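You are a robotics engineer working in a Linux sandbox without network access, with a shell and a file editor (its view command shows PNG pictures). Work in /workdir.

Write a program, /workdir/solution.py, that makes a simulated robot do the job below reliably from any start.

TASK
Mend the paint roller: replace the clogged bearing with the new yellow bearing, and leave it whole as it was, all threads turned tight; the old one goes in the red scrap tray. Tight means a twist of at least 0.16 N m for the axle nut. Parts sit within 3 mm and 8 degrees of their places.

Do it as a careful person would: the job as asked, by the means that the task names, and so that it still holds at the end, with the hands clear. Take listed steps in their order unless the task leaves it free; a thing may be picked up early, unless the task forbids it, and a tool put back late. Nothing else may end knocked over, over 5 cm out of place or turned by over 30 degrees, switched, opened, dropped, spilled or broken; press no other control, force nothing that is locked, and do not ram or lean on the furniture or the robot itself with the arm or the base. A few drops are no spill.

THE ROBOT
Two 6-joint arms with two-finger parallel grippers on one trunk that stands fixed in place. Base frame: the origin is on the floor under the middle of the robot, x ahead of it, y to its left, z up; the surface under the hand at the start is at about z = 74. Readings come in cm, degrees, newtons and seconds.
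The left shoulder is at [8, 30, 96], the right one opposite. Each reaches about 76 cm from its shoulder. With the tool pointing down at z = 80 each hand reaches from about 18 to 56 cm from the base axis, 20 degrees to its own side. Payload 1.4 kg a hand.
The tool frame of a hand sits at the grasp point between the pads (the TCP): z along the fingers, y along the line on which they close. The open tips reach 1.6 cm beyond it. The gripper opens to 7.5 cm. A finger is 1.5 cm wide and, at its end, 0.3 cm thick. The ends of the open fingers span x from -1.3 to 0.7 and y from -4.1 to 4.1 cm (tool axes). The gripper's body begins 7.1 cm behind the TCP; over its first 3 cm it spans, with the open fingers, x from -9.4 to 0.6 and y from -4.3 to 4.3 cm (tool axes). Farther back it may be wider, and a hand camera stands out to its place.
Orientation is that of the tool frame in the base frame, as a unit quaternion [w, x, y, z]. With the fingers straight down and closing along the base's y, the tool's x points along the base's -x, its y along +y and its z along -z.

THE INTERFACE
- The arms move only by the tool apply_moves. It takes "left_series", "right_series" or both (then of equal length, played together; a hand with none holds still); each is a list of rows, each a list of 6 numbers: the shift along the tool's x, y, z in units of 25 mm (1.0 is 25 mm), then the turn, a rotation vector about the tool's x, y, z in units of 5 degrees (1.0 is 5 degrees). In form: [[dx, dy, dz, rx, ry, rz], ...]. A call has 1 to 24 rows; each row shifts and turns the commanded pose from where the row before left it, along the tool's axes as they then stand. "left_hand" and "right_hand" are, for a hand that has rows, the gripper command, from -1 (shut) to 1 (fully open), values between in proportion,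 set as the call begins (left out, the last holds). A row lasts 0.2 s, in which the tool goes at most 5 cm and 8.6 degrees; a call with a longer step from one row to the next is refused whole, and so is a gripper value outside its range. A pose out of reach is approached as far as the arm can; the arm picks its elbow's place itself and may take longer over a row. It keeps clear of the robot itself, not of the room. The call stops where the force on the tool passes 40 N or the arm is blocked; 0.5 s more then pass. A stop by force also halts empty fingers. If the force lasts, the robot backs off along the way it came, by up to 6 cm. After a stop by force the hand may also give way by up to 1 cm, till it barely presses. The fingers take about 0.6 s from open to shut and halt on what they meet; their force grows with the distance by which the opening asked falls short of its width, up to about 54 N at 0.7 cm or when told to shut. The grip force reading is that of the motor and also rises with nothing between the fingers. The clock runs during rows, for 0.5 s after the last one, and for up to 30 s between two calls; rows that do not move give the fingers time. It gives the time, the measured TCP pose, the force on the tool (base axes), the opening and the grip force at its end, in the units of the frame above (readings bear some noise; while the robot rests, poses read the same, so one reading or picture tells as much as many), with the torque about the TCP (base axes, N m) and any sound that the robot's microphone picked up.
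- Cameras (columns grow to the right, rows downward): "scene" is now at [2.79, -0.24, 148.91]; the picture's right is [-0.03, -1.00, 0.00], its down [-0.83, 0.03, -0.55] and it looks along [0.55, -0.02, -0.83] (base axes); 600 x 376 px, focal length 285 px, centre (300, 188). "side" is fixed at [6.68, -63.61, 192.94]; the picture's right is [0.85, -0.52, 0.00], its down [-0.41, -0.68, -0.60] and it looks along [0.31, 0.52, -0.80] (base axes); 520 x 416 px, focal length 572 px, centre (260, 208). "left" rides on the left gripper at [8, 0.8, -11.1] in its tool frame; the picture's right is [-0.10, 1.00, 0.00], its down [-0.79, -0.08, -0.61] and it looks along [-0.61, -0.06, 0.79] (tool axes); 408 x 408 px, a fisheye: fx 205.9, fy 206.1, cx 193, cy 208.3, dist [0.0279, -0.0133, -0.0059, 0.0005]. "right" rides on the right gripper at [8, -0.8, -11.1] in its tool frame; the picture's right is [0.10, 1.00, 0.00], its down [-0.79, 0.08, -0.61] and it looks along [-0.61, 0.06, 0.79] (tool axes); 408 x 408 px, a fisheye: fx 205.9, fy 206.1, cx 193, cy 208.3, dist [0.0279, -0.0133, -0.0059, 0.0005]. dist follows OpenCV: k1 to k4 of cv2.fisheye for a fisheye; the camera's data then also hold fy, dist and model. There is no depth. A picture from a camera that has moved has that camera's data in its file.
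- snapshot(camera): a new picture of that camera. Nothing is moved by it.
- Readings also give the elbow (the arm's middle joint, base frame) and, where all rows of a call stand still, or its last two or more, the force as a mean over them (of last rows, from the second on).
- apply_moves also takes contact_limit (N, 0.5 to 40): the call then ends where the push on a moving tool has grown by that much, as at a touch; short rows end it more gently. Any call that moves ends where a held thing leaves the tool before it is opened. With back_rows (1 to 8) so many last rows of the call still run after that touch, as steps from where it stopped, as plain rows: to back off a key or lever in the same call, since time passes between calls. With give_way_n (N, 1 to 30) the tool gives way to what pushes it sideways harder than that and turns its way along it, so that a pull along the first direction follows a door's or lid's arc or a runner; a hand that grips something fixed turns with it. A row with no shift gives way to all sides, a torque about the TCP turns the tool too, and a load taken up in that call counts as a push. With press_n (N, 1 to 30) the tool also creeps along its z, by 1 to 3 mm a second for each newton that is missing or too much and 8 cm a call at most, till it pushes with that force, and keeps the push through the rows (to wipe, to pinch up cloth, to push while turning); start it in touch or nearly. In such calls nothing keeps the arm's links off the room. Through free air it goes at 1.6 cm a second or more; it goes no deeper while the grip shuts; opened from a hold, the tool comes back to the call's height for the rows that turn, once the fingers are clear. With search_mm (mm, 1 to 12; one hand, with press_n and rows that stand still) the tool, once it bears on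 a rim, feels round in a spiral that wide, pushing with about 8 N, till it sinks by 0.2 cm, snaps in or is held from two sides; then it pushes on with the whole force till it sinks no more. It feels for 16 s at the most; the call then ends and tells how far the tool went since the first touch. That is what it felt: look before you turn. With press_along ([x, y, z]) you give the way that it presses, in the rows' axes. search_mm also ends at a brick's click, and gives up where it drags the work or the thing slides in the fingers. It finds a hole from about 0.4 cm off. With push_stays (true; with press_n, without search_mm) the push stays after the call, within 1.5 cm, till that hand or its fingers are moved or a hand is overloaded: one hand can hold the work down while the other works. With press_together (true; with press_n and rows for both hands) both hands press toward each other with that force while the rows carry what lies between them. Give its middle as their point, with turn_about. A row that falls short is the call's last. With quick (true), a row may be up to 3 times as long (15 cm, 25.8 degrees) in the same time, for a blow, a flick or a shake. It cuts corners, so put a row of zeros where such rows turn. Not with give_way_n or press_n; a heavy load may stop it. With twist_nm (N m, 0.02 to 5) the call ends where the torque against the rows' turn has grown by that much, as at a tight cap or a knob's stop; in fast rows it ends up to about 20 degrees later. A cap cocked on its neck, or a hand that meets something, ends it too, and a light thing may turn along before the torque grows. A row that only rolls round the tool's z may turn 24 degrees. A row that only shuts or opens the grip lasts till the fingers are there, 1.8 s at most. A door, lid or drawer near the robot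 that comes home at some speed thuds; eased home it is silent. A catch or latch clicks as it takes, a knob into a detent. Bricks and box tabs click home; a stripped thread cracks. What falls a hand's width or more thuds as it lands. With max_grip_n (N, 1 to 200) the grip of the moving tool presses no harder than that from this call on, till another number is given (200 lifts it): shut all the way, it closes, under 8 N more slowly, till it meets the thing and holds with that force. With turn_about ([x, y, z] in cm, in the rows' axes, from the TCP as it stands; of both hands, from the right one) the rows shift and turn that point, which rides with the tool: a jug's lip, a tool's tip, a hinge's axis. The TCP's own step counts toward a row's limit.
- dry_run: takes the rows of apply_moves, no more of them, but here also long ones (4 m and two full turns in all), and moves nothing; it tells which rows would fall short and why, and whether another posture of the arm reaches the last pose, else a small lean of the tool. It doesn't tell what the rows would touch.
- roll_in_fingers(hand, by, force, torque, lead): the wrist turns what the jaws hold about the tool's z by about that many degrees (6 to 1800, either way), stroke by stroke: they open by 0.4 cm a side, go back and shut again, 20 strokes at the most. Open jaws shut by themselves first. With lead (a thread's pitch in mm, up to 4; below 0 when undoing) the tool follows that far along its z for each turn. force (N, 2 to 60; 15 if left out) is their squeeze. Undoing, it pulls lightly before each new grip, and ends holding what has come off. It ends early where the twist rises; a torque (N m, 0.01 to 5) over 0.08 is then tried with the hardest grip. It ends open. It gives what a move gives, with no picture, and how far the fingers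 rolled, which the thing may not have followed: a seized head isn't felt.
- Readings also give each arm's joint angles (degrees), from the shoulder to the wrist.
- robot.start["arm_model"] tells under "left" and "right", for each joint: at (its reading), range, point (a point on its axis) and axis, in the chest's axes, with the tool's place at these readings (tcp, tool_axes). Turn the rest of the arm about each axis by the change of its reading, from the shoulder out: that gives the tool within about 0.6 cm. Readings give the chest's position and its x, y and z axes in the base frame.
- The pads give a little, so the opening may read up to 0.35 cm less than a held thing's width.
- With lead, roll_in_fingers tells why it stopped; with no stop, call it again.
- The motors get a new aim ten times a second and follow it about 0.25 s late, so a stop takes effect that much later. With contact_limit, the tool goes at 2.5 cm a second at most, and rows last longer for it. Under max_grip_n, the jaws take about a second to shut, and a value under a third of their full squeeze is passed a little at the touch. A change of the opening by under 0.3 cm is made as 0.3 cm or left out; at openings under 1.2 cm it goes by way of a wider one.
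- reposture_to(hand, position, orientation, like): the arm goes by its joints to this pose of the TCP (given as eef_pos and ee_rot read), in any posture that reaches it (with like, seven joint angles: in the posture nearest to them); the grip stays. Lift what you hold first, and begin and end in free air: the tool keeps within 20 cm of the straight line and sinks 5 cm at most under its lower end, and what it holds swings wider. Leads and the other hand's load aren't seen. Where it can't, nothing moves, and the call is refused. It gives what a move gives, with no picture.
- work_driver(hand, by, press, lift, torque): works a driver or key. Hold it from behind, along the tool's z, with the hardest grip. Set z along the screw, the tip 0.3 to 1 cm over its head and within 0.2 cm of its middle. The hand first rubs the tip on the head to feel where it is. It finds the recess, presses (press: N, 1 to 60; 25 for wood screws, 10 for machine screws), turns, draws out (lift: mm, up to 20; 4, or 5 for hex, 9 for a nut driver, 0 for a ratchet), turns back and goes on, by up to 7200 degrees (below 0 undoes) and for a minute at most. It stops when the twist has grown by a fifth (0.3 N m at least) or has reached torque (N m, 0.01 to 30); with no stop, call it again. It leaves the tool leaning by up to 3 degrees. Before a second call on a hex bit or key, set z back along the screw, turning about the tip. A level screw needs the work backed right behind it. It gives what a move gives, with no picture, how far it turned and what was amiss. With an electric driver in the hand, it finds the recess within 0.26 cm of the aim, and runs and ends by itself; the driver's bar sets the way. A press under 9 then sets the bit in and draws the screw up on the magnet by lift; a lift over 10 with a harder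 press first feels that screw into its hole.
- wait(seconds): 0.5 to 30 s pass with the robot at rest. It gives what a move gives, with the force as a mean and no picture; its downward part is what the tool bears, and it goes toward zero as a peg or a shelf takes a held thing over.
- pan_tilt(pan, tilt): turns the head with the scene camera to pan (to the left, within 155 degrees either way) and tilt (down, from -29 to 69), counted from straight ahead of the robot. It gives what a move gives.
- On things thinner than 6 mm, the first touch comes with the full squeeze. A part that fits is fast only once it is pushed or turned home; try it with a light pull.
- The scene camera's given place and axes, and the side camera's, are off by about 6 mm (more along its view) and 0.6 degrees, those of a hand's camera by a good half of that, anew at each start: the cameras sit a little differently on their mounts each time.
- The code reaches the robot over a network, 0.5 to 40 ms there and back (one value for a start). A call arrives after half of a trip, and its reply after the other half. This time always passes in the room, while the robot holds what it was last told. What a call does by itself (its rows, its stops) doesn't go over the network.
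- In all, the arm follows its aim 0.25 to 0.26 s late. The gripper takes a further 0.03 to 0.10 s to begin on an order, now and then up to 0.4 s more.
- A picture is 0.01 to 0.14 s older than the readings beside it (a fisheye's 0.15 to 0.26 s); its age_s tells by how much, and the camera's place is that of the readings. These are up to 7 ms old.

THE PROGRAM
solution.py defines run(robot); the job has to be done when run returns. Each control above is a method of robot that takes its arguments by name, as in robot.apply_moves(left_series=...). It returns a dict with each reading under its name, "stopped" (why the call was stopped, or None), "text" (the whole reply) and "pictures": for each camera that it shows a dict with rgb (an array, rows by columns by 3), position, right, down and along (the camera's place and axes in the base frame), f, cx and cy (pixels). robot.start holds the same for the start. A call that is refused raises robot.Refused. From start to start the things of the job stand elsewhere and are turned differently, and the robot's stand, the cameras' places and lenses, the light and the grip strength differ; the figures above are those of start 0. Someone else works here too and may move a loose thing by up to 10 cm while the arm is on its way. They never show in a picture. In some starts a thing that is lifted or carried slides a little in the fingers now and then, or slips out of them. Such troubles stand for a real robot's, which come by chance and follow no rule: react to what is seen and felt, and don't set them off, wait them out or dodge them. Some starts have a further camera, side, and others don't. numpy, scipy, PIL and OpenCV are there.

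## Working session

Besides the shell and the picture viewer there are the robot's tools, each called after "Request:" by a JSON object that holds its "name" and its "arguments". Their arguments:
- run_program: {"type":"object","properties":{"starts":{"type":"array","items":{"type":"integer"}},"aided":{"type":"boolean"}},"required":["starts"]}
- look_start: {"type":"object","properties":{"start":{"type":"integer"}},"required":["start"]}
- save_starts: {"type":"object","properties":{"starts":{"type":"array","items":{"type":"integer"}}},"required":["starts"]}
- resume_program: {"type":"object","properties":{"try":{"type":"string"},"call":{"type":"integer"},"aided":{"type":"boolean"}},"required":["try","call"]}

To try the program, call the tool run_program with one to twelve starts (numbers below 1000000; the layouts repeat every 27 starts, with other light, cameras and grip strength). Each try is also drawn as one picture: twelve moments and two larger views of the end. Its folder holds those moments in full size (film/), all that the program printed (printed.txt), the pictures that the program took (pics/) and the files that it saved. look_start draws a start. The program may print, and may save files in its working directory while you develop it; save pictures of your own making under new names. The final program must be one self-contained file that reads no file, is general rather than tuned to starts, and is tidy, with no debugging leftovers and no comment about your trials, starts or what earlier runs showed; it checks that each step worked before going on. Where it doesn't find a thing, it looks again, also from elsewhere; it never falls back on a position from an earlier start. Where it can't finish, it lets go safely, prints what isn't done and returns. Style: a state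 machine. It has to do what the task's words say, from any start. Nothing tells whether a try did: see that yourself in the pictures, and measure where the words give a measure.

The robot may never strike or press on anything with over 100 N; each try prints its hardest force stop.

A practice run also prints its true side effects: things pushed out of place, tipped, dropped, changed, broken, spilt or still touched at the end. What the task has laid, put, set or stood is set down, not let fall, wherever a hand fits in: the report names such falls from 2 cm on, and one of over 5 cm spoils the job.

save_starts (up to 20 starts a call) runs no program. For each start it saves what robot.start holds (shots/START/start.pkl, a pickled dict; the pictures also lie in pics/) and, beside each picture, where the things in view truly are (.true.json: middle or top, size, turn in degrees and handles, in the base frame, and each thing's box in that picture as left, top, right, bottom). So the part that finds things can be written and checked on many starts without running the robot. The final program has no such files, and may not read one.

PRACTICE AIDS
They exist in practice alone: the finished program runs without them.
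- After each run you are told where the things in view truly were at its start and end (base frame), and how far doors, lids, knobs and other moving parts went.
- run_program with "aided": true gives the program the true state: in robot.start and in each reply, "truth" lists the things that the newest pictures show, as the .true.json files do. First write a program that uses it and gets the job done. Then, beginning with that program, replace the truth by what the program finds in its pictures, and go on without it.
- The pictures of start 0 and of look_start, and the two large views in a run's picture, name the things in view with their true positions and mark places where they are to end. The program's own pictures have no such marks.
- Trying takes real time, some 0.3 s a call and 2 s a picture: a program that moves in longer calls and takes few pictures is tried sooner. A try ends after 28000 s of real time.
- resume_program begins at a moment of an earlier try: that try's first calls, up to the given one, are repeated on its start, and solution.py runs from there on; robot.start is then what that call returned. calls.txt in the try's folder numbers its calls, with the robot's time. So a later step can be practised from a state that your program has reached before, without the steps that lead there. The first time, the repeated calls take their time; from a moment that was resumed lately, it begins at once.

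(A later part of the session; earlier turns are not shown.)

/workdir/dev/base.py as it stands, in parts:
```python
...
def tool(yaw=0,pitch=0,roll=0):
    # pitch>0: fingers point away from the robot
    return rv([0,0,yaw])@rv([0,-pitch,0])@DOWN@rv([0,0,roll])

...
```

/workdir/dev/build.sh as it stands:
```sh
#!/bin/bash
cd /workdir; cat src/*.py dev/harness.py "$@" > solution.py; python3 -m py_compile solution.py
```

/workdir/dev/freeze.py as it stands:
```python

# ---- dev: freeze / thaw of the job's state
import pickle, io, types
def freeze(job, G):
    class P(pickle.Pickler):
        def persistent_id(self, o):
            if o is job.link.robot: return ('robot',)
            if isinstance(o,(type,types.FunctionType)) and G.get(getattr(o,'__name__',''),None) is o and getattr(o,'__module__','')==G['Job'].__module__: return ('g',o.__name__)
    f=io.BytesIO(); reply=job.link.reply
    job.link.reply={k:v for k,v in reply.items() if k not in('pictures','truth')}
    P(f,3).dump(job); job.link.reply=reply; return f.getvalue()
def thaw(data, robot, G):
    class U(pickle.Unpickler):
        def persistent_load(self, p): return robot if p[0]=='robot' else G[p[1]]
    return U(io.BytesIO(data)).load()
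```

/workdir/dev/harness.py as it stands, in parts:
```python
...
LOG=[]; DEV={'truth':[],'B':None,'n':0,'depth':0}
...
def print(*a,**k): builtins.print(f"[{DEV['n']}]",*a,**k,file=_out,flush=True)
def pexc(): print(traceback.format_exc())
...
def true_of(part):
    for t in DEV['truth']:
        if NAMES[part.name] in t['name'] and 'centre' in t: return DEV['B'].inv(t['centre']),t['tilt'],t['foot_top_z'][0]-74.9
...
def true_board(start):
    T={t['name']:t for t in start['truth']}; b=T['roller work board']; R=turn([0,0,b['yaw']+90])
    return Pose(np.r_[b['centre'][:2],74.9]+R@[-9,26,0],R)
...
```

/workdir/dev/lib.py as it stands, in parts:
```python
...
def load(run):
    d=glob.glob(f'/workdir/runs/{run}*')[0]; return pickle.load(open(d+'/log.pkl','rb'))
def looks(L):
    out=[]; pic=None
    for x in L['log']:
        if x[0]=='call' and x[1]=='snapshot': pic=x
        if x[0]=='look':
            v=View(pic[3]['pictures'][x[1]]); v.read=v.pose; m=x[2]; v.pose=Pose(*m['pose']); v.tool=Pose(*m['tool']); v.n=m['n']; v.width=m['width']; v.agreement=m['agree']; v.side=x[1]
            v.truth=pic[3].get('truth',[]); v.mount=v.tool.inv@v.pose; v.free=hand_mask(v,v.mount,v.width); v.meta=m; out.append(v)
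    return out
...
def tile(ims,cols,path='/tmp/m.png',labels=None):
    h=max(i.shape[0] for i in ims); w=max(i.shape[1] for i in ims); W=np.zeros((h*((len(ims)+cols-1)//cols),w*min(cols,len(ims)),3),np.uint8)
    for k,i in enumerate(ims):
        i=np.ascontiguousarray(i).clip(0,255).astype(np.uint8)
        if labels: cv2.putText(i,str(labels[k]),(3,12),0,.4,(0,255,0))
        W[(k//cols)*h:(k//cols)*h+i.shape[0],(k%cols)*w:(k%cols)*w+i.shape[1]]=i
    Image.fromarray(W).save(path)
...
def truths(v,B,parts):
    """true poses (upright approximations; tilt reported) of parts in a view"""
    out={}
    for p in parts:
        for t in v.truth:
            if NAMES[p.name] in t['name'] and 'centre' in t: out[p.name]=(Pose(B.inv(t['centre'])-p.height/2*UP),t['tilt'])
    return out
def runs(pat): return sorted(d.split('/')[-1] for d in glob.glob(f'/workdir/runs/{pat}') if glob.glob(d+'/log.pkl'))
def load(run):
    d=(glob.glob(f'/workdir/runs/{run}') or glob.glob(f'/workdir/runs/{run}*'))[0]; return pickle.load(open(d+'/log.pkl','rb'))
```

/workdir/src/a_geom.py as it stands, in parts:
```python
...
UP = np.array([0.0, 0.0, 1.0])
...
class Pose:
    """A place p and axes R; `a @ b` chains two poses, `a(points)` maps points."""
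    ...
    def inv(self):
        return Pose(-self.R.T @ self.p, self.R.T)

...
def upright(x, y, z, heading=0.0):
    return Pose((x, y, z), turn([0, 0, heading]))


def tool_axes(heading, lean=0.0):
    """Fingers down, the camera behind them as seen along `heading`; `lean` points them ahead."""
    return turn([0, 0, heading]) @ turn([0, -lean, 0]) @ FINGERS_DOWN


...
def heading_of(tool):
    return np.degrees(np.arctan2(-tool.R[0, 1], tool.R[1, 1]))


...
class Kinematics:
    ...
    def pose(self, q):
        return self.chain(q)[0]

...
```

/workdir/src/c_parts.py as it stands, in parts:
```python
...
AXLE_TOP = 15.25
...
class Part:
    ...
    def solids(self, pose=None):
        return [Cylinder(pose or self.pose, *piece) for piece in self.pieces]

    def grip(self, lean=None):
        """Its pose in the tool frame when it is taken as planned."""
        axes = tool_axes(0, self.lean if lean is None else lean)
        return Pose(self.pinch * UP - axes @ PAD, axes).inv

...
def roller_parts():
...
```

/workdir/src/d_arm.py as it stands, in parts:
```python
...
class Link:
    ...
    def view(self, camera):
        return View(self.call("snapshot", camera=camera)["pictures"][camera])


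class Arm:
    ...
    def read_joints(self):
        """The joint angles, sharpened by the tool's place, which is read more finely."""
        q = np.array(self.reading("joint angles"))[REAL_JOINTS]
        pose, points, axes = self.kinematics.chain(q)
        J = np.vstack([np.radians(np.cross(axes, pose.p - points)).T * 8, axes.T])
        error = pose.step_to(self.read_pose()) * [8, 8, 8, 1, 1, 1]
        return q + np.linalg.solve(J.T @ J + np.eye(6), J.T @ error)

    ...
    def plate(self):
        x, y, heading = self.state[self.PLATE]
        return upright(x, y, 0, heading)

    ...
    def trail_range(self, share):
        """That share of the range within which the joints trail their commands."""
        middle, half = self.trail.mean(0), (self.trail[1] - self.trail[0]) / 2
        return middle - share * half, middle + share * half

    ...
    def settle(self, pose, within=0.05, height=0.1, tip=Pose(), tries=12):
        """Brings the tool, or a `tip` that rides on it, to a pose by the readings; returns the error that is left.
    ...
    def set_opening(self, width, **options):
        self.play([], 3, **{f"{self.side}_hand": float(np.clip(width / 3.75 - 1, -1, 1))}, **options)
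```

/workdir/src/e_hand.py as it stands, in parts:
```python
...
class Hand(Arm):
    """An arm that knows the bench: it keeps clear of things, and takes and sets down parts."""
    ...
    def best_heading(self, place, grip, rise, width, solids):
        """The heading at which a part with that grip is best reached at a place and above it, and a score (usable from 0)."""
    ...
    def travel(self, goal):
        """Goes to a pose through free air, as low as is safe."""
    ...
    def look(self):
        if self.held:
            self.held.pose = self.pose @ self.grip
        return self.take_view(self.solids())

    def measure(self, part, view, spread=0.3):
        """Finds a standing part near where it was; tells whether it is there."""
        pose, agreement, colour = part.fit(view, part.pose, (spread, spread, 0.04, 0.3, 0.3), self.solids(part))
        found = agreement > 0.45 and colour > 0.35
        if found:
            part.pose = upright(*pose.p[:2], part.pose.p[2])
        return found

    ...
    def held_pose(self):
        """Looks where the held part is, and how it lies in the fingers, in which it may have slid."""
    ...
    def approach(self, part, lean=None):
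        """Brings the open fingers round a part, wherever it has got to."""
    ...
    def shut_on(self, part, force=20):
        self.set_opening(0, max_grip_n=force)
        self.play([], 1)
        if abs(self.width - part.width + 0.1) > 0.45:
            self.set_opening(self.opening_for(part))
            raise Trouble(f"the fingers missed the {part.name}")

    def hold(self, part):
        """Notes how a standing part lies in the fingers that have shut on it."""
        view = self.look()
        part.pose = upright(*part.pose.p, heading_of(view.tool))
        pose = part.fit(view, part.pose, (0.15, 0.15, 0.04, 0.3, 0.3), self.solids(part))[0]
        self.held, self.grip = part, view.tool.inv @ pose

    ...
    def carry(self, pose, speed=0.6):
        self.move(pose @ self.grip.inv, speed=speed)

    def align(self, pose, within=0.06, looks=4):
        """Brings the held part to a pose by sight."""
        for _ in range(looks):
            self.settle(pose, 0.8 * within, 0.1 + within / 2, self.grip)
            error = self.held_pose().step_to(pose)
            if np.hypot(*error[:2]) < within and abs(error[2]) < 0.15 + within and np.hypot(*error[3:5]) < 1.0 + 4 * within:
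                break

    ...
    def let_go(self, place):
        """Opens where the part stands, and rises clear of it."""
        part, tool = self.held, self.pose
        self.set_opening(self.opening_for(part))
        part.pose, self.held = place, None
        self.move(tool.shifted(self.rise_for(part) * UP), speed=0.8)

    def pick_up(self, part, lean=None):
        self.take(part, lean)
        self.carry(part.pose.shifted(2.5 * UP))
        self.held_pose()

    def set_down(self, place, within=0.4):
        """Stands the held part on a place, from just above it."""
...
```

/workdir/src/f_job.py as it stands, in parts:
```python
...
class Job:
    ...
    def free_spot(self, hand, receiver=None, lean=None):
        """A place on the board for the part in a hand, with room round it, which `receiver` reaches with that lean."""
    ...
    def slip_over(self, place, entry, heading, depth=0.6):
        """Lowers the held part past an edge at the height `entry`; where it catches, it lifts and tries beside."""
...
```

```bash
cd /workdir && cat > dev/resume.py <<'EOF'

def resumed(robot, name):
    F=pickle.load(open(f'/workdir/frozen/{name}.pkl','rb'))
    job=thaw(F['job'],robot,globals()); DEV['B']=true_board(F['start']); DEV['n']=F['n']; DEV['start']=F['start']
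    return job
def devsave(robot): pickle.dump({'start':DEV.get('start',robot.start),'log':LOG},open('log.pkl','wb'))
def where(job,*names,cam=None):
    job.link.view(cam or job.hand.side); out={}
    for p in job.bench.parts:
        t=true_of(p)
        if t and p.name in names: out[p.name]=t
    return out
def tell(job,tag,cam=None):
    w=where(job,'sleeve','core',cam=cam)
    if 'core' not in w: w=where(job,'sleeve','core',cam='scene')
    print('##',tag,' | '.join(f'{k} {v[0]} t{v[1]} foot {v[2]:.1f}' for k,v in w.items())); return w
EOF
cat > dev/x1.py <<'EOF'

def run(robot):
    try:
        job=resumed(robot,'023_start1_242'); h=job.hand; b=job.bench; S=b.sleeve
        heading=heading_of(h.pose); place=h.plate.p[:2]
        at=lambda z,dx=0,dy=0: upright(place[0]+dx,place[1]+dy,S.seat+z,heading)
        def reseat(force):
            z=(h.pose@h.grip).p[2]-S.seat
            h.carry(at(0.5),0.5); h.carry(at(-0.3),0.3); tell(job,'  reseated')
            h.set_opening(7.5); h.held=None; S.pose=at(0)
            h.measure(S,h.look(),0.15)
            h.settle(upright(*S.pose.p,heading)@S.grip().inv,0.1,0.2)
            h.shut_on(S,force); h.hold(S)
        for rep in range(4):
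            for method in 'abcd':
                if rep or method!='a': reseat(5 if method=='d' else 20)
                if method in 'ad':
                    for z in (3,6,8.5):
                        h.carry(at(z),0.3); w=tell(job,f'{method}{rep} z{z}')
                if method=='b':
                    for z in (0.8,1.6,3,4.5,6,8.5):
                        q0=h.read_joints(); h.carry(at(z),0.3); q1=h.read_joints(); lag=h.command-q1
                        for j in range(6):
                            if abs(q1[j]-q0[j])>0.4:
                                k=int(q1[j]>q0[j]); m=h.trail[:,j].mean(); h.trail[k,j]+=0.6*(lag[j]-h.trail_range(0.85)[k][j])
                        if z in (3,6,8.5): w=tell(job,f'{method}{rep} z{z}')
                    h.trail=T0.copy()
                if method=='c':
                    h.carry(at(8.5),2.5); w=tell(job,f'{method}{rep} z8.5')
                if method=='a': T0=h.trail.copy()
    except Exception: pexc()
    finally: devsave(robot)
EOF
dev/build.sh dev/freeze.py dev/resume.py dev/x1.py
```

```text
(no output)
```

Request:
{"name": "resume_program", "arguments": {"try": "023_start1", "call": 242, "aided": true}}

```text
start 1: the program ran to its end; ended at 540 s after 104 calls; force stops 0; side effects: none; picture: runs/024_start1/film.png
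truly, at the start (base frame, cm): new yellow bearing middle [47.5, 13.1, 75.7], turned 167.0 degrees; short roller sleeve middle [48.0, 23.0, 83.3], turned -90.0 degrees; black end bearing middle [48.0, 23.0, 88.3], turned -90.0 degrees; axle nut middle [48.0, 23.0, 89.7], turned -90.0 degrees; clogged bearing middle [48.0, 23.0, 78.7], turned -90.0 degrees; roller scrap top [56.0, -28.5, 75.3], turned -90.0 degrees; red scrap tray middle [56.0, -28.5, 76.0], turned -90.0 degrees; clamped roller frame middle [55.7, 23.0, 82.6], turned -90.0 degrees; roller work board middle [57.0, -3.0, 74.4], turned -90.0 degrees; wax pot middle [79.7, 32.0, 77.1], turned -90.0 degrees; green touch-up pot middle [79.7, 24.0, 77.5], turned -90.0 degrees
truly, at the end (base frame, cm): new yellow bearing middle [47.5, 13.1, 75.7], turned 167.0 degrees; orange roller core middle [48.1, 22.8, 83.4], turned -82.0 degrees; short roller sleeve middle [48.3, 22.9, 83.3], turned -83.0 degrees; black end bearing middle [49.0, 5.0, 75.4], turned 169.0 degrees; axle nut middle [55.3, 9.9, 75.6], turned -118.0 degrees; clogged bearing middle [48.0, 22.9, 78.7], turned -91.0 degrees; roller scrap top [56.0, -28.5, 75.3], turned -90.0 degrees; clamped roller frame middle [55.8, 23.0, 82.6], turned -90.0 degrees; roller work board middle [57.0, -3.0, 74.4], turned -90.0 degrees; green touch-up pot middle [79.7, 24.0, 77.5], turned -90.0 degrees; wax pot middle [79.7, 32.0, 77.1], turned -90.0 degrees; red scrap tray middle [56.0, -28.5, 76.0], turned -90.0 degrees; orange touch-up pot middle [89.7, 24.0, 77.5], turned -90.0 degrees
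```

```bash
cd /workdir; grep -v "fit " runs/024_start1/out.txt | cut -c1-190 | tail -70
```

```text
[256]       settle 2 calls [0.1  0.02 0.58] -> [0.09 0.03 0.14] 1.0 deg
[258]     after shut_on tcp [-0.74  0.28 11.09] lag [ 0.   0.3 -0.1 -0.1 -0.   0.1] F [-0.4, -0.8, 1.4] T [0.01, 0.01, 0.02] w 5.44 17.4
[261]     after carry part [-0.21  0.06  4.05] lag [ 0.4  0.2 -1.2  1.   0.3  0.5] F [-3.7, 0.6, -1.5] T [0.0, -0.08, 0.01] w 5.44 17.4
[262]     after carry part [-0.2   0.03  4.82] lag [ 0.3 -1.  -1.1  0.8  0.2  0.2] F [1.1, 0.3, -3.2] T [-0.06, -0.09, -0.05] w 5.44 17.5
[263]     after carry part [-0.02 -0.09  6.42] lag [ 0.2 -1.5 -0.2  0.1  0.2  0.1] F [0.3, 1.3, -2.5] T [-0.05, -0.09, -0.03] w 5.44 17.6
[264] ## b0 z3 core [-0.1  0.1  8.5] t0 foot 3.5 | sleeve [ 0.  -0.1 11.3] t1 foot 6.3
[265]     after carry part [-0.05 -0.1   7.94] lag [ 0.1 -1.  -1.   0.9  0.2  0.2] F [-0.2, 0.2, -2.6] T [-0.07, -0.11, -0.02] w 5.44 17.0
[266]     after carry part [-0.19 -0.05  9.37] lag [ 0.1 -1.2 -0.9  0.5  0.2  0.2] F [-0.6, -0.7, -3.8] T [-0.03, -0.07, -0.03] w 5.44 17.1
[267] ## b0 z6 core [-0.1  0.   8.8] t0 foot 3.8 | sleeve [-0.2  0.  14.3] t1 foot 9.3
[268]     after carry part [-0.17 -0.07 11.87] lag [ 0.1 -1.4 -0.6  0.2  0.2  0.1] F [1.4, -0.6, -3.5] T [-0.02, -0.04, 0.0] w 5.44 17.3
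[269] ## b0 z8.5 core [-0.1  0.  11.3] t1 foot 6.3 | sleeve [-0.2  0.  16.8] t1 foot 11.8
[270]     after carry part [ 1.91 -0.38  7.27] lag [ 0.1  3.8  2.8 -1.4 -0.1  0.3] F [-3.3, 1.0, 16.1] T [0.03, 0.16, -0.08] w 5.41 16.0
[271]     after carry part [ 2.02 -0.41  7.16] lag [ 0.1  5.   2.5 -1.5 -0.1  0.3] F [-8.3, 2.4, 17.7] T [-0.08, 0.08, -0.06] w 5.41 19.4
[272] ##   reseated core [ 0.6 -0.2  8.6] t6 foot 3.4 | sleeve [ 1.1 -0.2 12.5] t9 foot 7.2
[278]       settle 3 calls [ 0.56 -0.14  1.03] -> [-0.02 -0.02  0.13] 0.6 deg
[280]     after shut_on tcp [-0.37  0.09 11.1 ] lag [ 0.1  0.2 -0.2  0.5  0.1  0.2] F [0.5, -0.7, 0.3] T [0.0, 0.03, 0.01] w 5.37 19.5
[283]     after carry part [-0.26  0.08 11.53] lag [-0.1 -1.  -1.1  0.8 -0.1 -0.2] F [2.5, -0.5, -1.7] T [-0.01, -0.04, 0.09] w 5.37 20.1
[284] ## c0 z8.5 core [-0.1 -0.1  8.5] t1 foot 3.5 | sleeve [-0.3 -0.1 16.4] t0 foot 11.4
[285]     after carry part [-0.13  0.02  3.9 ] lag [-0.   0.8  0.3 -0.4  0.1 -0.1] F [-1.0, -0.4, 2.4] T [0.03, 0.07, 0.01] w 5.37 19.6
[286]     after carry part [-0.14  0.02  3.43] lag [-0.   1.2  0.6 -1.1  0.1 -0.1] F [0.7, 0.1, 5.8] T [0.04, 0.28, -0.01] w 5.37 19.4
[287] ##   reseated core [ 0.  -0.1  8.5] t0 foot 3.5 | sleeve [-0.1  0.   8.4] t0 foot 3.5
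[292]       settle 2 calls [ 0.13 -0.03  0.58] -> [0.04 0.01 0.12] 0.5 deg
[294]     after shut_on tcp [-0.63  0.01 11.13] lag [ 0.1  0.  -0.1 -0.1 -0.1 -0. ] F [0.0, 0.2, -0.2] T [0.03, 0.0, 0.02] w 5.41 7.6
[297]     after carry part [-0.16 -0.02  6.06] lag [ 0.3 -1.  -1.1  1.2  0.1  0. ] F [-3.3, 0.4, -5.1] T [-0.08, -0.15, -0.07] w 5.41 6.8
[298] ## d0 z3 core [-0.1 -0.1  8.5] t2 foot 3.5 | sleeve [-0.1  0.  11. ] t1 foot 6.0
[299]     after carry part [-0.28 -0.02  8.98] lag [ 0.3 -1.2 -0.8  0.6  0.2 -0. ] F [1.0, 0.1, -2.6] T [-0.03, -0.05, -0.03] w 5.41 7.9
[300] ## d0 z6 core [-0.1 -0.1  8.5] t3 foot 3.4 | sleeve [-0.2  0.  13.9] t1 foot 8.9
[301]     after carry part [-0.23 -0.06 11.58] lag [ 0.2 -0.9 -1.2  0.9  0.1 -0.1] F [0.4, 0.9, -2.5] T [-0.04, -0.07, -0.03] w 5.41 7.9
[302] ## d0 z8.5 core [ 0.  -0.1  8.5] t2 foot 3.5 | sleeve [-0.2  0.  16.5] t1 foot 11.5
[303]     after carry part [-0.1  -0.12  3.84] lag [ 0.2  0.5  0.6 -0.6  0.  -0. ] F [1.1, -0.1, 1.4] T [0.03, 0.06, 0.02] w 5.41 7.4
[304]     after carry part [ 0.09 -0.13  3.34] lag [ 0.2  0.7  1.  -0.9 -0.  -0. ] F [1.2, 0.5, 4.7] T [0.01, 0.18, 0.0] w 5.41 7.1
[305] ##   reseated core [ 0.2 -0.1  8.5] t0 foot 3.5 | sleeve [ 0.1 -0.1  8.5] t0 foot 3.5
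[308]       settle 0 calls [-0.02 -0.    0.19] -> [-0.02 -0.    0.19] 0.8 deg
[310]     after shut_on tcp [-0.77  0.07 10.56] lag [ 0.2  0.6  0.  -0.4  0.  -0. ] F [-2.3, 1.5, 1.0] T [0.03, -0.02, -0.05] w 5.37 19.7
[313]     after carry part [-0.1   0.09  6.13] lag [ 0.  -1.1 -0.9  1.   0.3 -0.2] F [0.2, 0.5, -3.2] T [-0.07, -0.06, -0.02] w 5.37 19.5
[314] ## a1 z3 core [-0.1 -0.1  8.5] t2 foot 3.4 | sleeve [-0.1  0.  11. ] t0 foot 6.0
[315]     after carry part [-0.14  0.09  9.14] lag [-0.1 -1.1 -0.7  0.6  0.3 -0.3] F [-0.2, 0.1, -2.8] T [-0.06, -0.06, 0.01] w 5.37 19.6
[316] ## a1 z6 core [ 0.  -0.1  8.5] t2 foot 3.5 | sleeve [-0.2  0.  14. ] t1 foot 9.0
[317]     after carry part [-0.18  0.06 11.52] lag [-0.1 -1.3 -0.6  0.5  0.3 -0.3] F [0.7, -0.3, -2.6] T [-0.05, -0.04, -0.03] w 5.3 17.5
[318] ## a1 z8.5 core [ 0.1 -0.1  8.5] t0 foot 3.5 | sleeve [ 0.  -0.1 13.8] t3 foot 8.7
[319]     after carry part [0.65 0.03 5.89] lag [-0.1  2.8  1.8 -2.2 -0.  -0.1] F [-1.8, 0.7, 11.9] T [0.01, 0.4, -0.05] w 5.3 16.4
[320]     after carry part [ 1.28 -0.08  5.87] lag [-0.   3.5  2.3 -2.   0.  -0. ] F [-2.7, 1.1, 14.1] T [0.03, 0.37, 0.0] w 5.3 16.8
[321] ##   reseated core [ 0.4 -0.1  8.5] t3 foot 3.4 | sleeve [ 0.6 -0.1  8.5] t3 foot 3.3
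[336]       settle 12 calls [ 0.92 -0.18  1.19] -> [ 0.07  0.13 -0.05] 0.9 deg
[338]     after shut_on tcp [-0.35  0.15 11.21] lag [ 0.1  0.4 -0.3  0.2  0.2  0.1] F [0.3, -0.2, 0.6] T [0.03, 0.03, -0.02] w 5.3 20.2
[341]     after carry part [-0.01  0.02  3.96] lag [-0.4 -1.2 -0.2  0.9 -0.4 -0.3] F [2.1, -0.5, -1.8] T [-0.05, -0.09, 0.03] w 5.3 20.4
[342]     after carry part [0.02 0.04 4.91] lag [-0.2 -1.1 -0.9  1.3 -0.2 -0.3] F [0.0, -1.3, -3.0] T [-0.02, -0.11, 0.02] w 5.3 20.7
[343]     after carry part [-0.08  0.08  6.48] lag [-0.2 -0.9 -1.1  1.3 -0.3 -0.3] F [-0.8, -0.5, -3.5] T [-0.01, -0.13, 0.04] w 5.3 20.1
[344] ## b1 z3 core [-0.1  0.   8.5] t3 foot 3.4 | sleeve [-0.1  0.  11.4] t1 foot 6.4
[345]     after carry part [-0.08  0.09  7.89] lag [-0.2 -1.  -1.1  1.3 -0.3 -0.3] F [-0.1, -0.8, -2.9] T [0.0, -0.09, 0.04] w 5.3 21.0
[346] STOPPED stopped in row 5 (left hand): the held thing left the tool; the commanded pose is now the measured one
[346] Traceback (most recent call last):
  File "solution.py", line 1662, in run
    q0=h.read_joints(); h.carry(at(z),0.3); q1=h.read_joints(); lag=h.command-q1
                        ~~~~~~~^^^^^^^^^^^
  File "solution.py", line 1571, in g
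    r=f(self,*a,**k); show(self if isinstance(self,Arm) else self.hand,'    after '+name); return r
  File "solution.py", line 1154, in carry
    self.move(pose @ self.grip.inv, speed=speed)
    ~~~~~~~~~^^^^^^^^^^^^^^^^^^^^^^^^^^^^^^^^^^^
  File "solution.py", line 857, in move
    self.follow(path[1:], rest, **options)
    ~~~~~~~~~~~^^^^^^^^^^^^^^^^^^^^^^^^^^^
  File "solution.py", line 843, in follow
    self.play(commands, rest, **options)
    ~~~~~~~~~^^^^^^^^^^^^^^^^^^^^^^^^^^^
  File "solution.py", line 813, in play
    raise Stopped(f"the {self.side} arm was stopped: {reply['stopped']}")
<run_path>.Stopped: the left arm was stopped: stopped in row 5 (left hand): the held thing left the tool; the commanded pose is now the measured one
```

```bash
cd /workdir && grep -v "fit " runs/024_start1/out.txt | cut -c1-190 | head -18
```

```text
[243]     after carry part [-0.23 -0.06  6.01] lag [ 0.2 -1.2 -0.8  0.8  0.4  0.1] F [-0.4, -0.6, -3.4] T [-0.05, -0.1, -0.07] w 5.44 17.5
[244] ## a0 z3 core [-0.2  0.   8.5] t1 foot 3.5 | sleeve [-0.2  0.1 10.9] t1 foot 5.9
[245]     after carry part [-0.24 -0.05  9.05] lag [ 0.1 -1.  -1.   0.8  0.4  0.1] F [0.1, -0.5, -2.8] T [-0.02, -0.05, -0.05] w 5.44 17.4
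[246] ## a0 z6 core [-0.1  0.   8.5] t1 foot 3.5 | sleeve [-0.2  0.1 14. ] t1 foot 9.0
[247]     after carry part [-0.18 -0.02 11.6 ] lag [ 0.2 -1.1 -0.8  0.6  0.4  0.1] F [-0.3, 0.6, -3.2] T [-0.04, -0.04, -0.01] w 5.44 17.1
[248] ## a0 z8.5 core [-0.1  0.   8.5] t0 foot 3.5 | sleeve [-0.2  0.  16.5] t1 foot 11.5
[249]     after carry part [-0.25  0.03  3.82] lag [ 0.1  0.5  0.7 -1.1  0.1  0.2] F [0.0, 0.0, 1.9] T [0.01, 0.11, 0.0] w 5.44 17.6
[250]     after carry part [-0.21  0.    3.36] lag [ 0.1  0.8  1.1 -1.7  0.1  0.2] F [-0.4, 0.7, 4.0] T [-0.02, 0.16, -0.02] w 5.44 17.4
[251] ##   reseated core [0.  0.1 8.5] t1 foot 3.5 | sleeve [-0.2  0.1  8.4] t1 foot 3.4
[256]       settle 2 calls [0.1  0.02 0.58] -> [0.09 0.03 0.14] 1.0 deg
[258]     after shut_on tcp [-0.74  0.28 11.09] lag [ 0.   0.3 -0.1 -0.1 -0.   0.1] F [-0.4, -0.8, 1.4] T [0.01, 0.01, 0.02] w 5.44 17.4
[261]     after carry part [-0.21  0.06  4.05] lag [ 0.4  0.2 -1.2  1.   0.3  0.5] F [-3.7, 0.6, -1.5] T [0.0, -0.08, 0.01] w 5.44 17.4
[262]     after carry part [-0.2   0.03  4.82] lag [ 0.3 -1.  -1.1  0.8  0.2  0.2] F [1.1, 0.3, -3.2] T [-0.06, -0.09, -0.05] w 5.44 17.5
[263]     after carry part [-0.02 -0.09  6.42] lag [ 0.2 -1.5 -0.2  0.1  0.2  0.1] F [0.3, 1.3, -2.5] T [-0.05, -0.09, -0.03] w 5.44 17.6
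[264] ## b0 z3 core [-0.1  0.1  8.5] t0 foot 3.5 | sleeve [ 0.  -0.1 11.3] t1 foot 6.3
[265]     after carry part [-0.05 -0.1   7.94] lag [ 0.1 -1.  -1.   0.9  0.2  0.2] F [-0.2, 0.2, -2.6] T [-0.07, -0.11, -0.02] w 5.44 17.0
[266]     after carry part [-0.19 -0.05  9.37] lag [ 0.1 -1.2 -0.9  0.5  0.2  0.2] F [-0.6, -0.7, -3.8] T [-0.03, -0.07, -0.03] w 5.44 17.1
[267] ## b0 z6 core [-0.1  0.   8.8] t0 foot 3.8 | sleeve [-0.2  0.  14.3] t1 foot 9.3
```

```bash
cd /workdir && grep -n "" runs/023_start11/out.txt | awk -F'[][]' '$2>=176 && $2<=215' | cut -c1-200 | head -50; echo; awk -F'[][]' '$2>=305' runs/023_start11/out.txt | cut -c1-180 | head -50
```

```text
97:[179]      fit nut [ -4.06 -14.88  -0.02] tilt 0.0 moved [ 0.01 -0.03 -0.02] agree 0.94 col 0.94 | err [0.14 0.12 0.03] tilt 0 foot 0.0
98:[179] take_off
99:[179]  approach end bearing None
100:[180]   travel [-0.15 -0.01 18.39]
101:[184]      fit end bearing [-0.03  0.14 12.89] tilt 0.2 moved [-0.03  0.14 -0.01] agree 0.94 col 1.00 | err [-0.02  0.04  0.04] tilt 0 foot 12.9
102:[188]      fit end bearing [-0.03  0.13 12.89] tilt 0.2 moved [-0.   -0.01 -0.01] agree 0.86 col 1.00 | err [-0.02  0.03  0.04] tilt 0 foot 12.9
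103:[190]       settle 1 calls [ 0.03 -0.08 -0.23] -> [0.08 0.03 0.07] 0.6 deg
104:[191] STOPPED stopped in row 3 (left hand): the held thing left the tool; the commanded pose is now the measured one
105:[191] Trouble: the left arm was stopped: stopped in row 3 (left hand): the held thing left the tool; the commanded pose is now the measured one.
106:[192]    TRUE clogged bearing [0.  0.1 3.8] tilt 0 foot 3.0 | believed [0. 0. 3.]
107:[192]    TRUE new bearing [  1.4 -10.4   0.8] tilt 0 foot 0.0 | believed [  1.5  -10.46   0.  ]
108:[192]    TRUE sleeve [0.  0.1 8.4] tilt 0 foot 3.5 | believed [0.  0.  3.5]
109:[192]    TRUE end bearing [ 0.   0.1 13.4] tilt 0 foot 12.9 | believed [-0.03  0.13 12.9 ]
110:[192]    TRUE nut [ -4.2 -15.    0.7] tilt 0 foot 0.0 | believed [ -4.06 -14.88   0.  ]
111:[192] recover
112:[194]  park
113:[194]  travel [ -7.47 -10.99  21.25]
114:[198]      fit new bearing [  1.5  -10.44  -0.01] tilt 0.1 moved [-0.    0.03 -0.01] agree 0.84 col 0.95 | err [ 0.1  -0.04  0.04] tilt 0 foot 0.0
115:[198]      fit nut [ -4.23 -15.    -0.01] tilt 0.0 moved [-0.17 -0.12 -0.01] agree 0.90 col 1.00 | err [-0.03 -0.    0.04] tilt 0 foot 0.0
116:[198] search
117:[198] take_off
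118:[198]  approach end bearing None
119:[199]   travel [-0.18  0.13 18.39]
120:[203]      fit end bearing [-0.07  0.16 12.9 ] tilt 0.1 moved [-0.05  0.03 -0.  ] agree 0.79 col 1.00 | err [-0.07  0.06  0.05] tilt 0 foot 12.9
121:[207]      fit end bearing [-0.05  0.17 12.89] tilt 0.2 moved [ 0.02  0.   -0.01] agree 0.82 col 0.99 | err [-0.05  0.06  0.04] tilt 0 foot 12.9
122:[211]       settle 3 calls [ 0.05 -0.16 -0.09] -> [ 0.03  0.01 -0.06] 0.7 deg
123:[213]     after shut_on tcp [-0.32  0.14 15.4 ] lag [-0.1  0.2  0.1 -0.4 -0.1  0.1] F [3.3, -0.3, 1.4] T [0.01, 0.05, 0.01] w 4.58 16.2
124:[215]      fit end bearing [ 0.04  0.16 12.88] tilt 0.2 moved [ 0.09 -0.   -0.02] agree 0.87 col 0.96 | err [-0.06  0.07 -0.07] tilt 1 foot 12.9
125:[215]  let_go [-0.05  0.17 12.9 ]

[305]      fit sleeve [  1.89 -26.72  -0.07] tilt 0.3 moved [-0.04  0.03 -0.07] agree 0.91 col 0.98 | err [ 0.07 -0.01 -0.02] tilt 0 foot 0.0
[305] take_off
[305]  approach core None
[306]   travel [-0.53 -0.02 18.27]
[310]      fit core [0.02 0.03 3.44] tilt 0.4 moved [ 0.02  0.03 -0.06] agree 0.90 col 0.83 | err [-0.02  0.12 -0.07] tilt 0 foot 3.5
[314]      fit core [0.07 0.01 3.43] tilt 0.3 moved [ 0.05 -0.02 -0.07] agree 0.84 col 0.69 | err [ 0.09  0.09 -0.09] tilt 0 foot 3.5
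[316]       settle 1 calls [ 0.06 -0.14 -0.16] -> [ 0.08 -0.04  0.07] 0.3 deg
[318]     after shut_on tcp [-0.54  0.07 11.15] lag [-0.  -0.4  0.1 -0.2  0.2 -0.1] F [1.0, -0.7, -0.1] T [0.02, -0.01, 0.0] w 3.46 16.9
[320]      fit core [0.1  0.04 3.45] tilt 0.4 moved [ 0.04  0.03 -0.05] agree 0.87 col 0.74 | err [ 0.14  0.06 -0.06] tilt 0 foot 3.5
[320] lift_off
[321]     after carry part [-0.03  0.01  5.68] lag [ 0.2 -1.1 -0.7  0.5  0.5 -0.2] F [0.5, 0.2, -3.8] T [-0.04, -0.11, -0.01] w 3.46 17.0
[321]  align [0.15 0.05 6.  ] 0.15 2
[324]       settle 3 calls [0.18 0.03 0.32] -> [ 0.02 -0.05  0.05] 0.2 deg
[326]      fit core [-0.    0.2   5.93] tilt 1.1 moved [-0.05  0.   -0.07] agree 0.90 col 0.82 | err [ 0.    0.08 -0.19] tilt 1 foot 6.0
[338]       settle 12 calls [ 0.12 -0.16  0.1 ] -> [ 0.11 -0.05  0.09] 1.3 deg
[340]      fit core [0.03 0.01 5.9 ] tilt 1.4 moved [ 0.01  0.01 -0.  ] agree 0.93 col 0.81 | err [ 0.01  0.04 -0.11] tilt 1 foot 6.0
[341]     after carry part [ 0.07  0.09 16.76] lag [ 0.2  0.7 -0.7  0.5  0.3  0.2] F [-5.3, 0.5, -3.4] T [0.01, -0.08, 0.01] w 3.46 16.7
[343]      fit core [ 0.01  0.2  16.91] tilt 0.1 moved [-0.   -0.03  0.03] agree 0.94 col 0.82 | err [-0.1   0.   -0.11] tilt 1 foot 16.9
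[343]  set_down [ -4. -38.   0.]
[343]   travel [ -4.34 -37.61  10.21]
[348]      fit core [ -4.32 -37.19   1.6 ] tilt 1.4 moved [-0.03  0.04  0.03] agree 0.88 col 0.86 | err [-0.08  0.19 -0.02] tilt 2 foot 1.5
[349]     after carry part [ -3.96 -37.87   0.61] lag [ 0.3  0.8  0.1 -0.4 -0.5  0.3] F [3.1, -4.1, 1.2] T [0.12, 0.06, 0.05] w 3.45 17.0
[349]       settle 0 calls [-0.04 -0.13 -0.01] -> [-0.04 -0.13 -0.01] 0.2 deg
[350]     after carry part [ -3.95 -37.99  -0.09] lag [ 0.2  1.   0.2 -0.6 -0.6  0.3] F [0.1, 0.5, 2.8] T [0.08, 0.08, -0.01] w 3.45 15.6
[352]      fit core [ -3.83 -38.01   0.01] tilt 1.0 moved [ 0.   -0.    0.02] agree 0.94 col 0.86 | err [-0.    0.14 -0.  ] tilt 1 foot 0.0
[352]   let_go [ -3.83 -38.01   0.  ]
[356]      fit core [ -3.84 -37.98  -0.03] tilt 0.3 moved [-0.01  0.03 -0.03] agree 0.84 col 1.00 | err [ 0.08 -0.   -0.04] tilt 0 foot 0.0
[356] take_off
[356]  approach clogged bearing None
[357]   travel [-0.11  0.27 18.36]
[361]      fit clogged bearing [-0.94  0.11  3.  ] tilt 0.0 moved [-0.94  0.11 -0.  ] agree 0.42 col 0.99 | err [-0.94  0.11  0.05] tilt 0 foot 3.0
[361] Trouble: the clogged bearing is not where it was.
[362]    TRUE clogged bearing [0.  0.  3.8] tilt 0 foot 3.0 | believed [0. 0. 3.]
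[362]    TRUE new bearing [  1.4 -10.4   0.8] tilt 0 foot 0.0 | believed [  1.5  -10.44   0.  ]
[362]    TRUE core [ -3.9 -38.    5. ] tilt 0 foot 0.0 | believed [ -3.84 -37.98   0.  ]
[362]    TRUE sleeve [  1.8 -26.7   4.9] tilt 0 foot 0.0 | believed [  1.89 -26.72   0.  ]
[362]    TRUE end bearing [  9.1 -14.1   0.5] tilt 0 foot 0.0 | believed [  9.06 -14.02   0.  ]
[362]    TRUE nut [ -4.2 -15.    0.7] tilt 0 foot 0.0 | believed [ -4.23 -15.     0.  ]
[362] recover
[364]  park
[364]  travel [ -7.47 -10.99  21.25]
[368]      fit new bearing [  1.49 -10.45  -0.01] tilt 0.1 moved [-0.   -0.02 -0.01] agree 0.87 col 0.89 | err [ 0.1  -0.05  0.04] tilt 0 foot 0.0
[368]      fit core [ -3.89 -38.08  -0.02] tilt 0.1 moved [-0.06 -0.1  -0.02] agree 0.61 col 0.95 | err [ 0.   -0.08 -0.04] tilt 0 foot 0.0
[368]      fit sleeve [  1.86 -26.85  -0.02] tilt 0.3 moved [-0.03 -0.14 -0.02] agree 0.94 col 0.97 | err [ 0.07 -0.13  0.03] tilt 0 foot 0.0
[368]      fit end bearing [  9.   -14.14  -0.  ] tilt 0.1 moved [-0.07 -0.12 -0.  ] agree 0.97 col 0.76 | err [-0.1  -0.04  0.05] tilt 0 foot 0.0
[368]      fit nut [ -4.23 -15.04  -0.  ] tilt 0.0 moved [-0.   -0.04 -0.  ] agree 0.97 col 1.00 | err [-0.03 -0.04  0.05] tilt 0 foot 0.0
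[368] search
[368] take_off
[368]  approach clogged bearing None
[369]   travel [-0.11  0.27 18.36]
```

```bash
cd /workdir && cat > /tmp/slides.py <<'EOF'
exec(open('/workdir/dev/lib.py').read())
P=roller_parts(); PN={p.name:p for p in P}
for r in runs('02[123]*'):
    L=load(r); B=true_board(L['start']); out=[]; cur=None; lifts=0
    for v in looks(L):
        h=v.meta['held']
        if not h: cur=None; continue
        T=truths(v,B,P)
        if h not in T: continue
        c=v.tool.inv(T[h][0](PN[h].height/2*UP))
        if cur is None or cur[0]!=h: cur=[h,c,T[h][1]]; lifts+=1
        elif np.linalg.norm(c-cur[1])>0.4: out.append(f'{v.n} {h} {c-cur[1]} t{T[h][1]}'); cur=[h,c,T[h][1]]
    print(r,lifts,out)
EOF
python3 /tmp/slides.py | cut -c1-420
```

```text
021_start10 10 ['416 clogged bearing [-0.2  -0.05  0.35] t3']
022_start0 4 []
022_start12 2 ['234 end bearing [ 0.26 -0.23 -0.25] t0']
022_start2 11 ['522 clogged bearing [-0.55  0.12  0.06] t2']
023_start1 3 []
023_start11 4 []
023_start13 3 []
023_start14 11 []
023_start15 11 ['709 end bearing [ 0.3   0.14 -0.26] t7']
023_start3 11 ['1498 clogged bearing [-0.44 -0.23  0.06] t0']
023_start4 3 []
023_start5 11 ['207 end bearing [0.31 0.18 0.18] t0']
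023_start6 3 []
023_start7 12 []
023_start8 3 ['261 sleeve [ 0.66  0.08 -0.67] t18', '279 sleeve [ 0.11 -0.12 -1.33] t63']
023_start9 11 []
```

```bash
cd /workdir && cat > /tmp/a.py <<'EOF'
exec(open('/workdir/dev/lib.py').read())
L=load('024_start1'); C=[x for x in L['log'] if x[0]=='call']
for n in (317,346):
    x=C[n-243]; print(n,x[1],x[3]['text'][:700]); print()
ims=[];lab=[]
for n in (314,316,318,344,267,269,272):
    x=C[n-243]
    if x[1]=='snapshot':
        ims.append(list(x[3]['pictures'].values())[0]['rgb']); lab.append(n)
tile(ims,4,labels=lab)
EOF
python3 /tmp/a.py; cat runs/024_start1/printed.txt | head
```

```text
317 apply_moves clock: 507.2
left_eef_pos: [47.19, 22.91, 93.84]
left_ee_rot: [0.255, 0.111, 0.961, -0.01]
left_wrist_force: [0.7, -0.3, -2.6]
left_ft_torque: [-0.05, -0.04, -0.03]
left_width: 5.3
left_finger_force: 17.5
left_joint angles: [10.4, 15.3, 0.0, 98.9, 36.3, 90.9, -3.0]
left_elbow: [14.79, 28.4, 121.52]
right_eef_pos: [31.87, -48.25, 98.08]
right_ee_rot: [0.011, 0.301, 0.954, 0.0]
right_wrist_force: [-0.3, 0.0, 0.2]
right_ft_torque: [-0.01, 0.01, -0.02]
right_width: 7.51
right_finger_force: 0.1
right_joint angles: [-35.4, 18.4, 0.0, 82.7, 77.6, 89.6, -0.4]
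right_elbow: [14.41, -35.99, 121.01]
left joints allow a turn about the tool's z of: [120.0, -120.0]
chest position: [0.02, 0.01, 96.0]
chest 

346 apply_moves clock: 539.6
left_eef_pos: [47.46, 23.02, 92.71]
left_ee_rot: [0.273, 0.108, 0.956, -0.01]
left_wrist_force: [1.6, 0.0, 1.1]
left_ft_torque: [0.0, 0.05, 0.06]
left_width: 2.48
left_finger_force: 0.1
left_joint angles: [10.2, 14.6, 0.0, 103.1, 30.6, 90.9, -3.0]
left_elbow: [14.51, 28.5, 121.48]
right_eef_pos: [31.87, -48.26, 98.08]
right_ee_rot: [0.012, 0.301, 0.954, 0.0]
right_wrist_force: [0.2, 0.2, -0.3]
right_ft_torque: [0.0, 0.01, 0.01]
right_width: 7.51
right_finger_force: 0.1
right_joint angles: [-35.4, 18.4, 0.0, 82.7, 77.6, 89.6, -0.4]
right_elbow: [14.41, -35.99, 121.01]
left joints allow a turn about the tool's z of: [120.0, -120.0]
chest position: [0.02, 0.01, 96.0]
chest axes: [[
```

View /tmp/m.png

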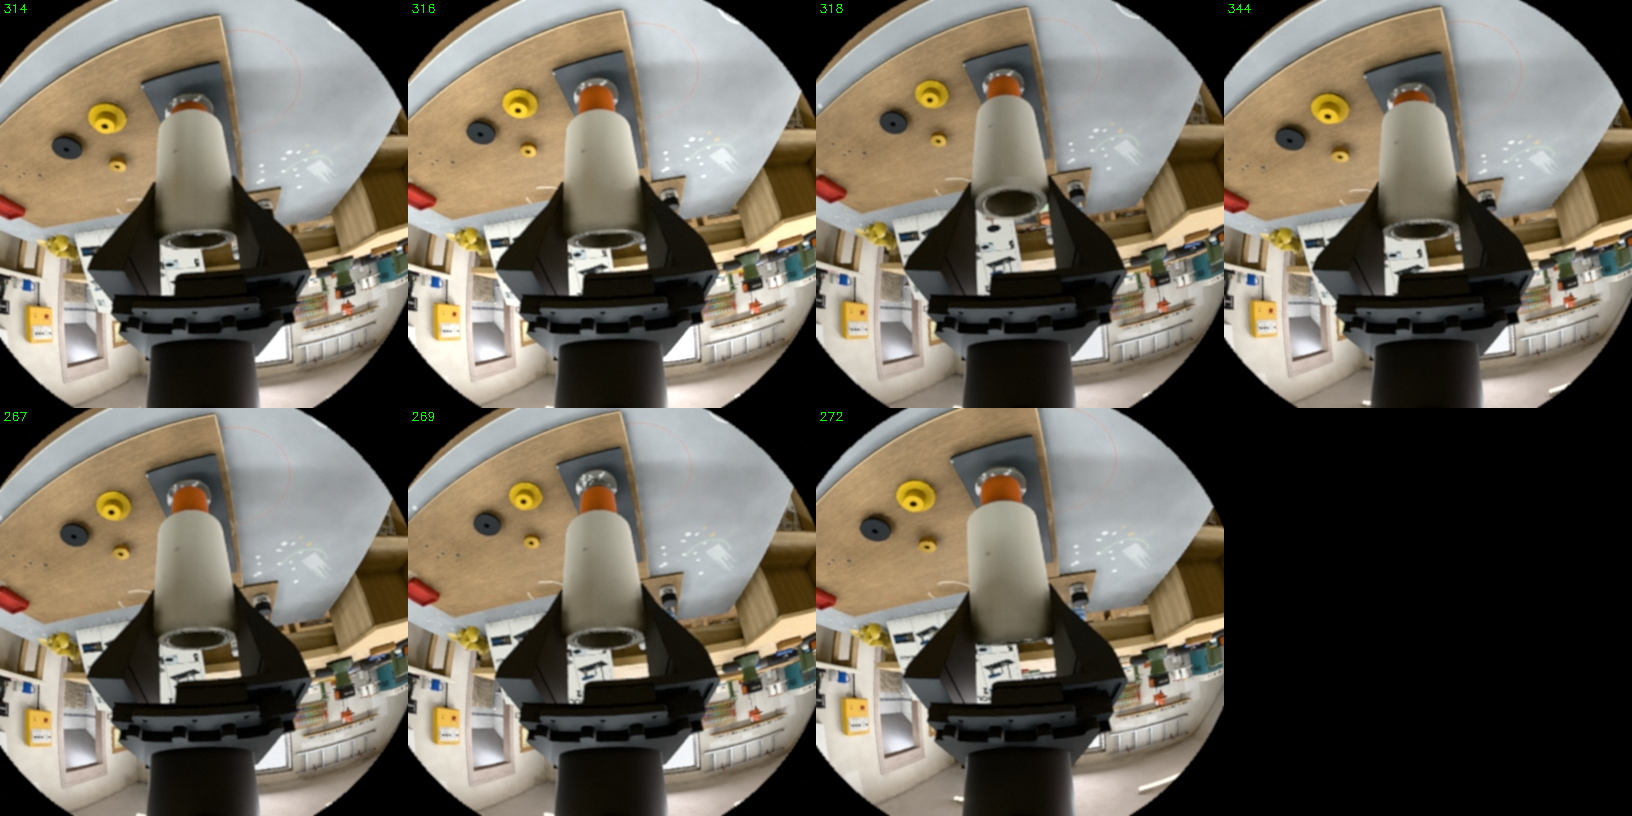

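```bash
cd /workdir && cat > dev/x2.py <<'EOF'

RIM=np.array([0.05,0,0.665])
def run(robot):
    try:
        job=resumed(robot,'023_start1_242'); h=job.hand; b=job.bench; S=b.sleeve
        h.let_go(upright(0,0,S.seat)); b.stack.remove(b.core); b.parts=[p for p in b.parts]; 
        b.core.pose=None
        def grip(lean=None):
            axes=tool_axes(0,20); return Pose(np.array([0,2.0,10.0])-axes@RIM,axes).inv
        S.grip=grip; S.width=1.55; S.pinch=9.4; S.lean=20; S.leeway=0.1
        op=Hand.opening_for
        Hand.opening_for=lambda self,part: 2.1 if part is S else op(self,part)
        def yaws():
            print('##    yaw',[(t['name'][:14],t['yaw']) for t in DEV['truth'] if any(k in t['name'] for k in('sleeve','core','clogged'))])
        for rep in range(4):
            h.approach(S); tell(job,'around'); h.shut_on(S); h.hold(S); tell(job,'held')
            heading=heading_of(h.pose); place=h.plate.p[:2]
            h.carry(upright(*place,S.seat+3,heading),0.4); h.held_pose(); tell(job,'lifted')
            h.carry(upright(*place,AXLE_TOP+1.5,heading),0.5); b.stack.pop(); h.held_pose(); tell(job,'off')
            h.set_down(job.free_spot(h)); tell(job,'down'); yaws()
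            h.pick_up(S); tell(job,'picked')
            seat=np.r_[place,S.seat]
            heading,score=h.best_heading(seat,h.grip,AXLE_TOP+1.5-S.seat,2.1,h.solids(S,*b.stack)[1:])
            h.travel(upright(*place,AXLE_TOP+1.5,heading)@h.grip.inv); h.held_pose()
            h.align(upright(*place,AXLE_TOP+1.0,heading),0.3,2); h.carry(upright(*place,4.7+1.2,heading)); h.held_pose(); tell(job,'above hub')
            job.slip_over(place,4.7,heading)
            h.carry(upright(*place,S.seat+0.4,heading),0.3); h.align(upright(*place,S.seat+0.3,heading),0.1,2)
            h.carry(upright(*place,S.seat-0.3,heading),0.2); pose=h.held_pose(); tell(job,'seated')
            b.stack.append(S); h.let_go(upright(*pose.p[:2],S.seat)); h.measure(S,h.look()); tell(job,'released'); yaws()
    except Exception: pexc()
    finally: devsave(robot)
EOF
dev/build.sh dev/freeze.py dev/resume.py dev/x2.py
```

```text
(no output)
```

Request:
{"name": "resume_program", "arguments": {"try": "023_start1", "call": 242, "aided": true}}

```text
start 1: the program ran to its end; ended at 931 s after 438 calls; force stops 0; side effects: roller core is still touched; picture: runs/025_start1/film.png
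truly, at the start (base frame, cm): new yellow bearing middle [47.5, 13.1, 75.7], turned 167.0 degrees; short roller sleeve middle [48.0, 23.0, 83.3], turned -90.0 degrees; black end bearing middle [48.0, 23.0, 88.3], turned -90.0 degrees; axle nut middle [48.0, 23.0, 89.7], turned -90.0 degrees; clogged bearing middle [48.0, 23.0, 78.7], turned -90.0 degrees; roller scrap top [56.0, -28.5, 75.3], turned -90.0 degrees; red scrap tray middle [56.0, -28.5, 76.0], turned -90.0 degrees; clamped roller frame middle [55.7, 23.0, 82.6], turned -90.0 degrees; roller work board middle [57.0, -3.0, 74.4], turned -90.0 degrees; wax pot middle [79.7, 32.0, 77.1], turned -90.0 degrees; green touch-up pot middle [79.7, 24.0, 77.5], turned -90.0 degrees
truly, at the end (base frame, cm): new yellow bearing middle [47.5, 13.1, 75.7], turned 167.0 degrees; orange roller core middle [48.1, 22.9, 83.4], turned -71.0 degrees; short roller sleeve middle [48.1, 22.7, 83.4], turned -72.0 degrees; black end bearing middle [49.0, 5.0, 75.4], turned 169.0 degrees; axle nut middle [55.3, 9.9, 75.6], turned -118.0 degrees; roller scrap top [56.0, -28.5, 75.3], turned -90.0 degrees; clamped roller frame middle [55.8, 23.0, 82.6], turned -90.0 degrees; roller work board middle [57.0, -3.0, 74.4], turned -90.0 degrees; green touch-up pot middle [79.7, 24.0, 77.5], turned -90.0 degrees; wax pot middle [79.7, 32.0, 77.1], turned -90.0 degrees; red scrap tray middle [56.0, -28.5, 76.0], turned -90.0 degrees; orange touch-up pot middle [89.7, 24.0, 77.5], turned -90.0 degrees; blue touch-up pot middle [89.7, 32.0, 77.5], turned -90.0 degrees; touch-up goods board middle [89.7, 28.0, 74.4], turned -90.0 degrees
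```

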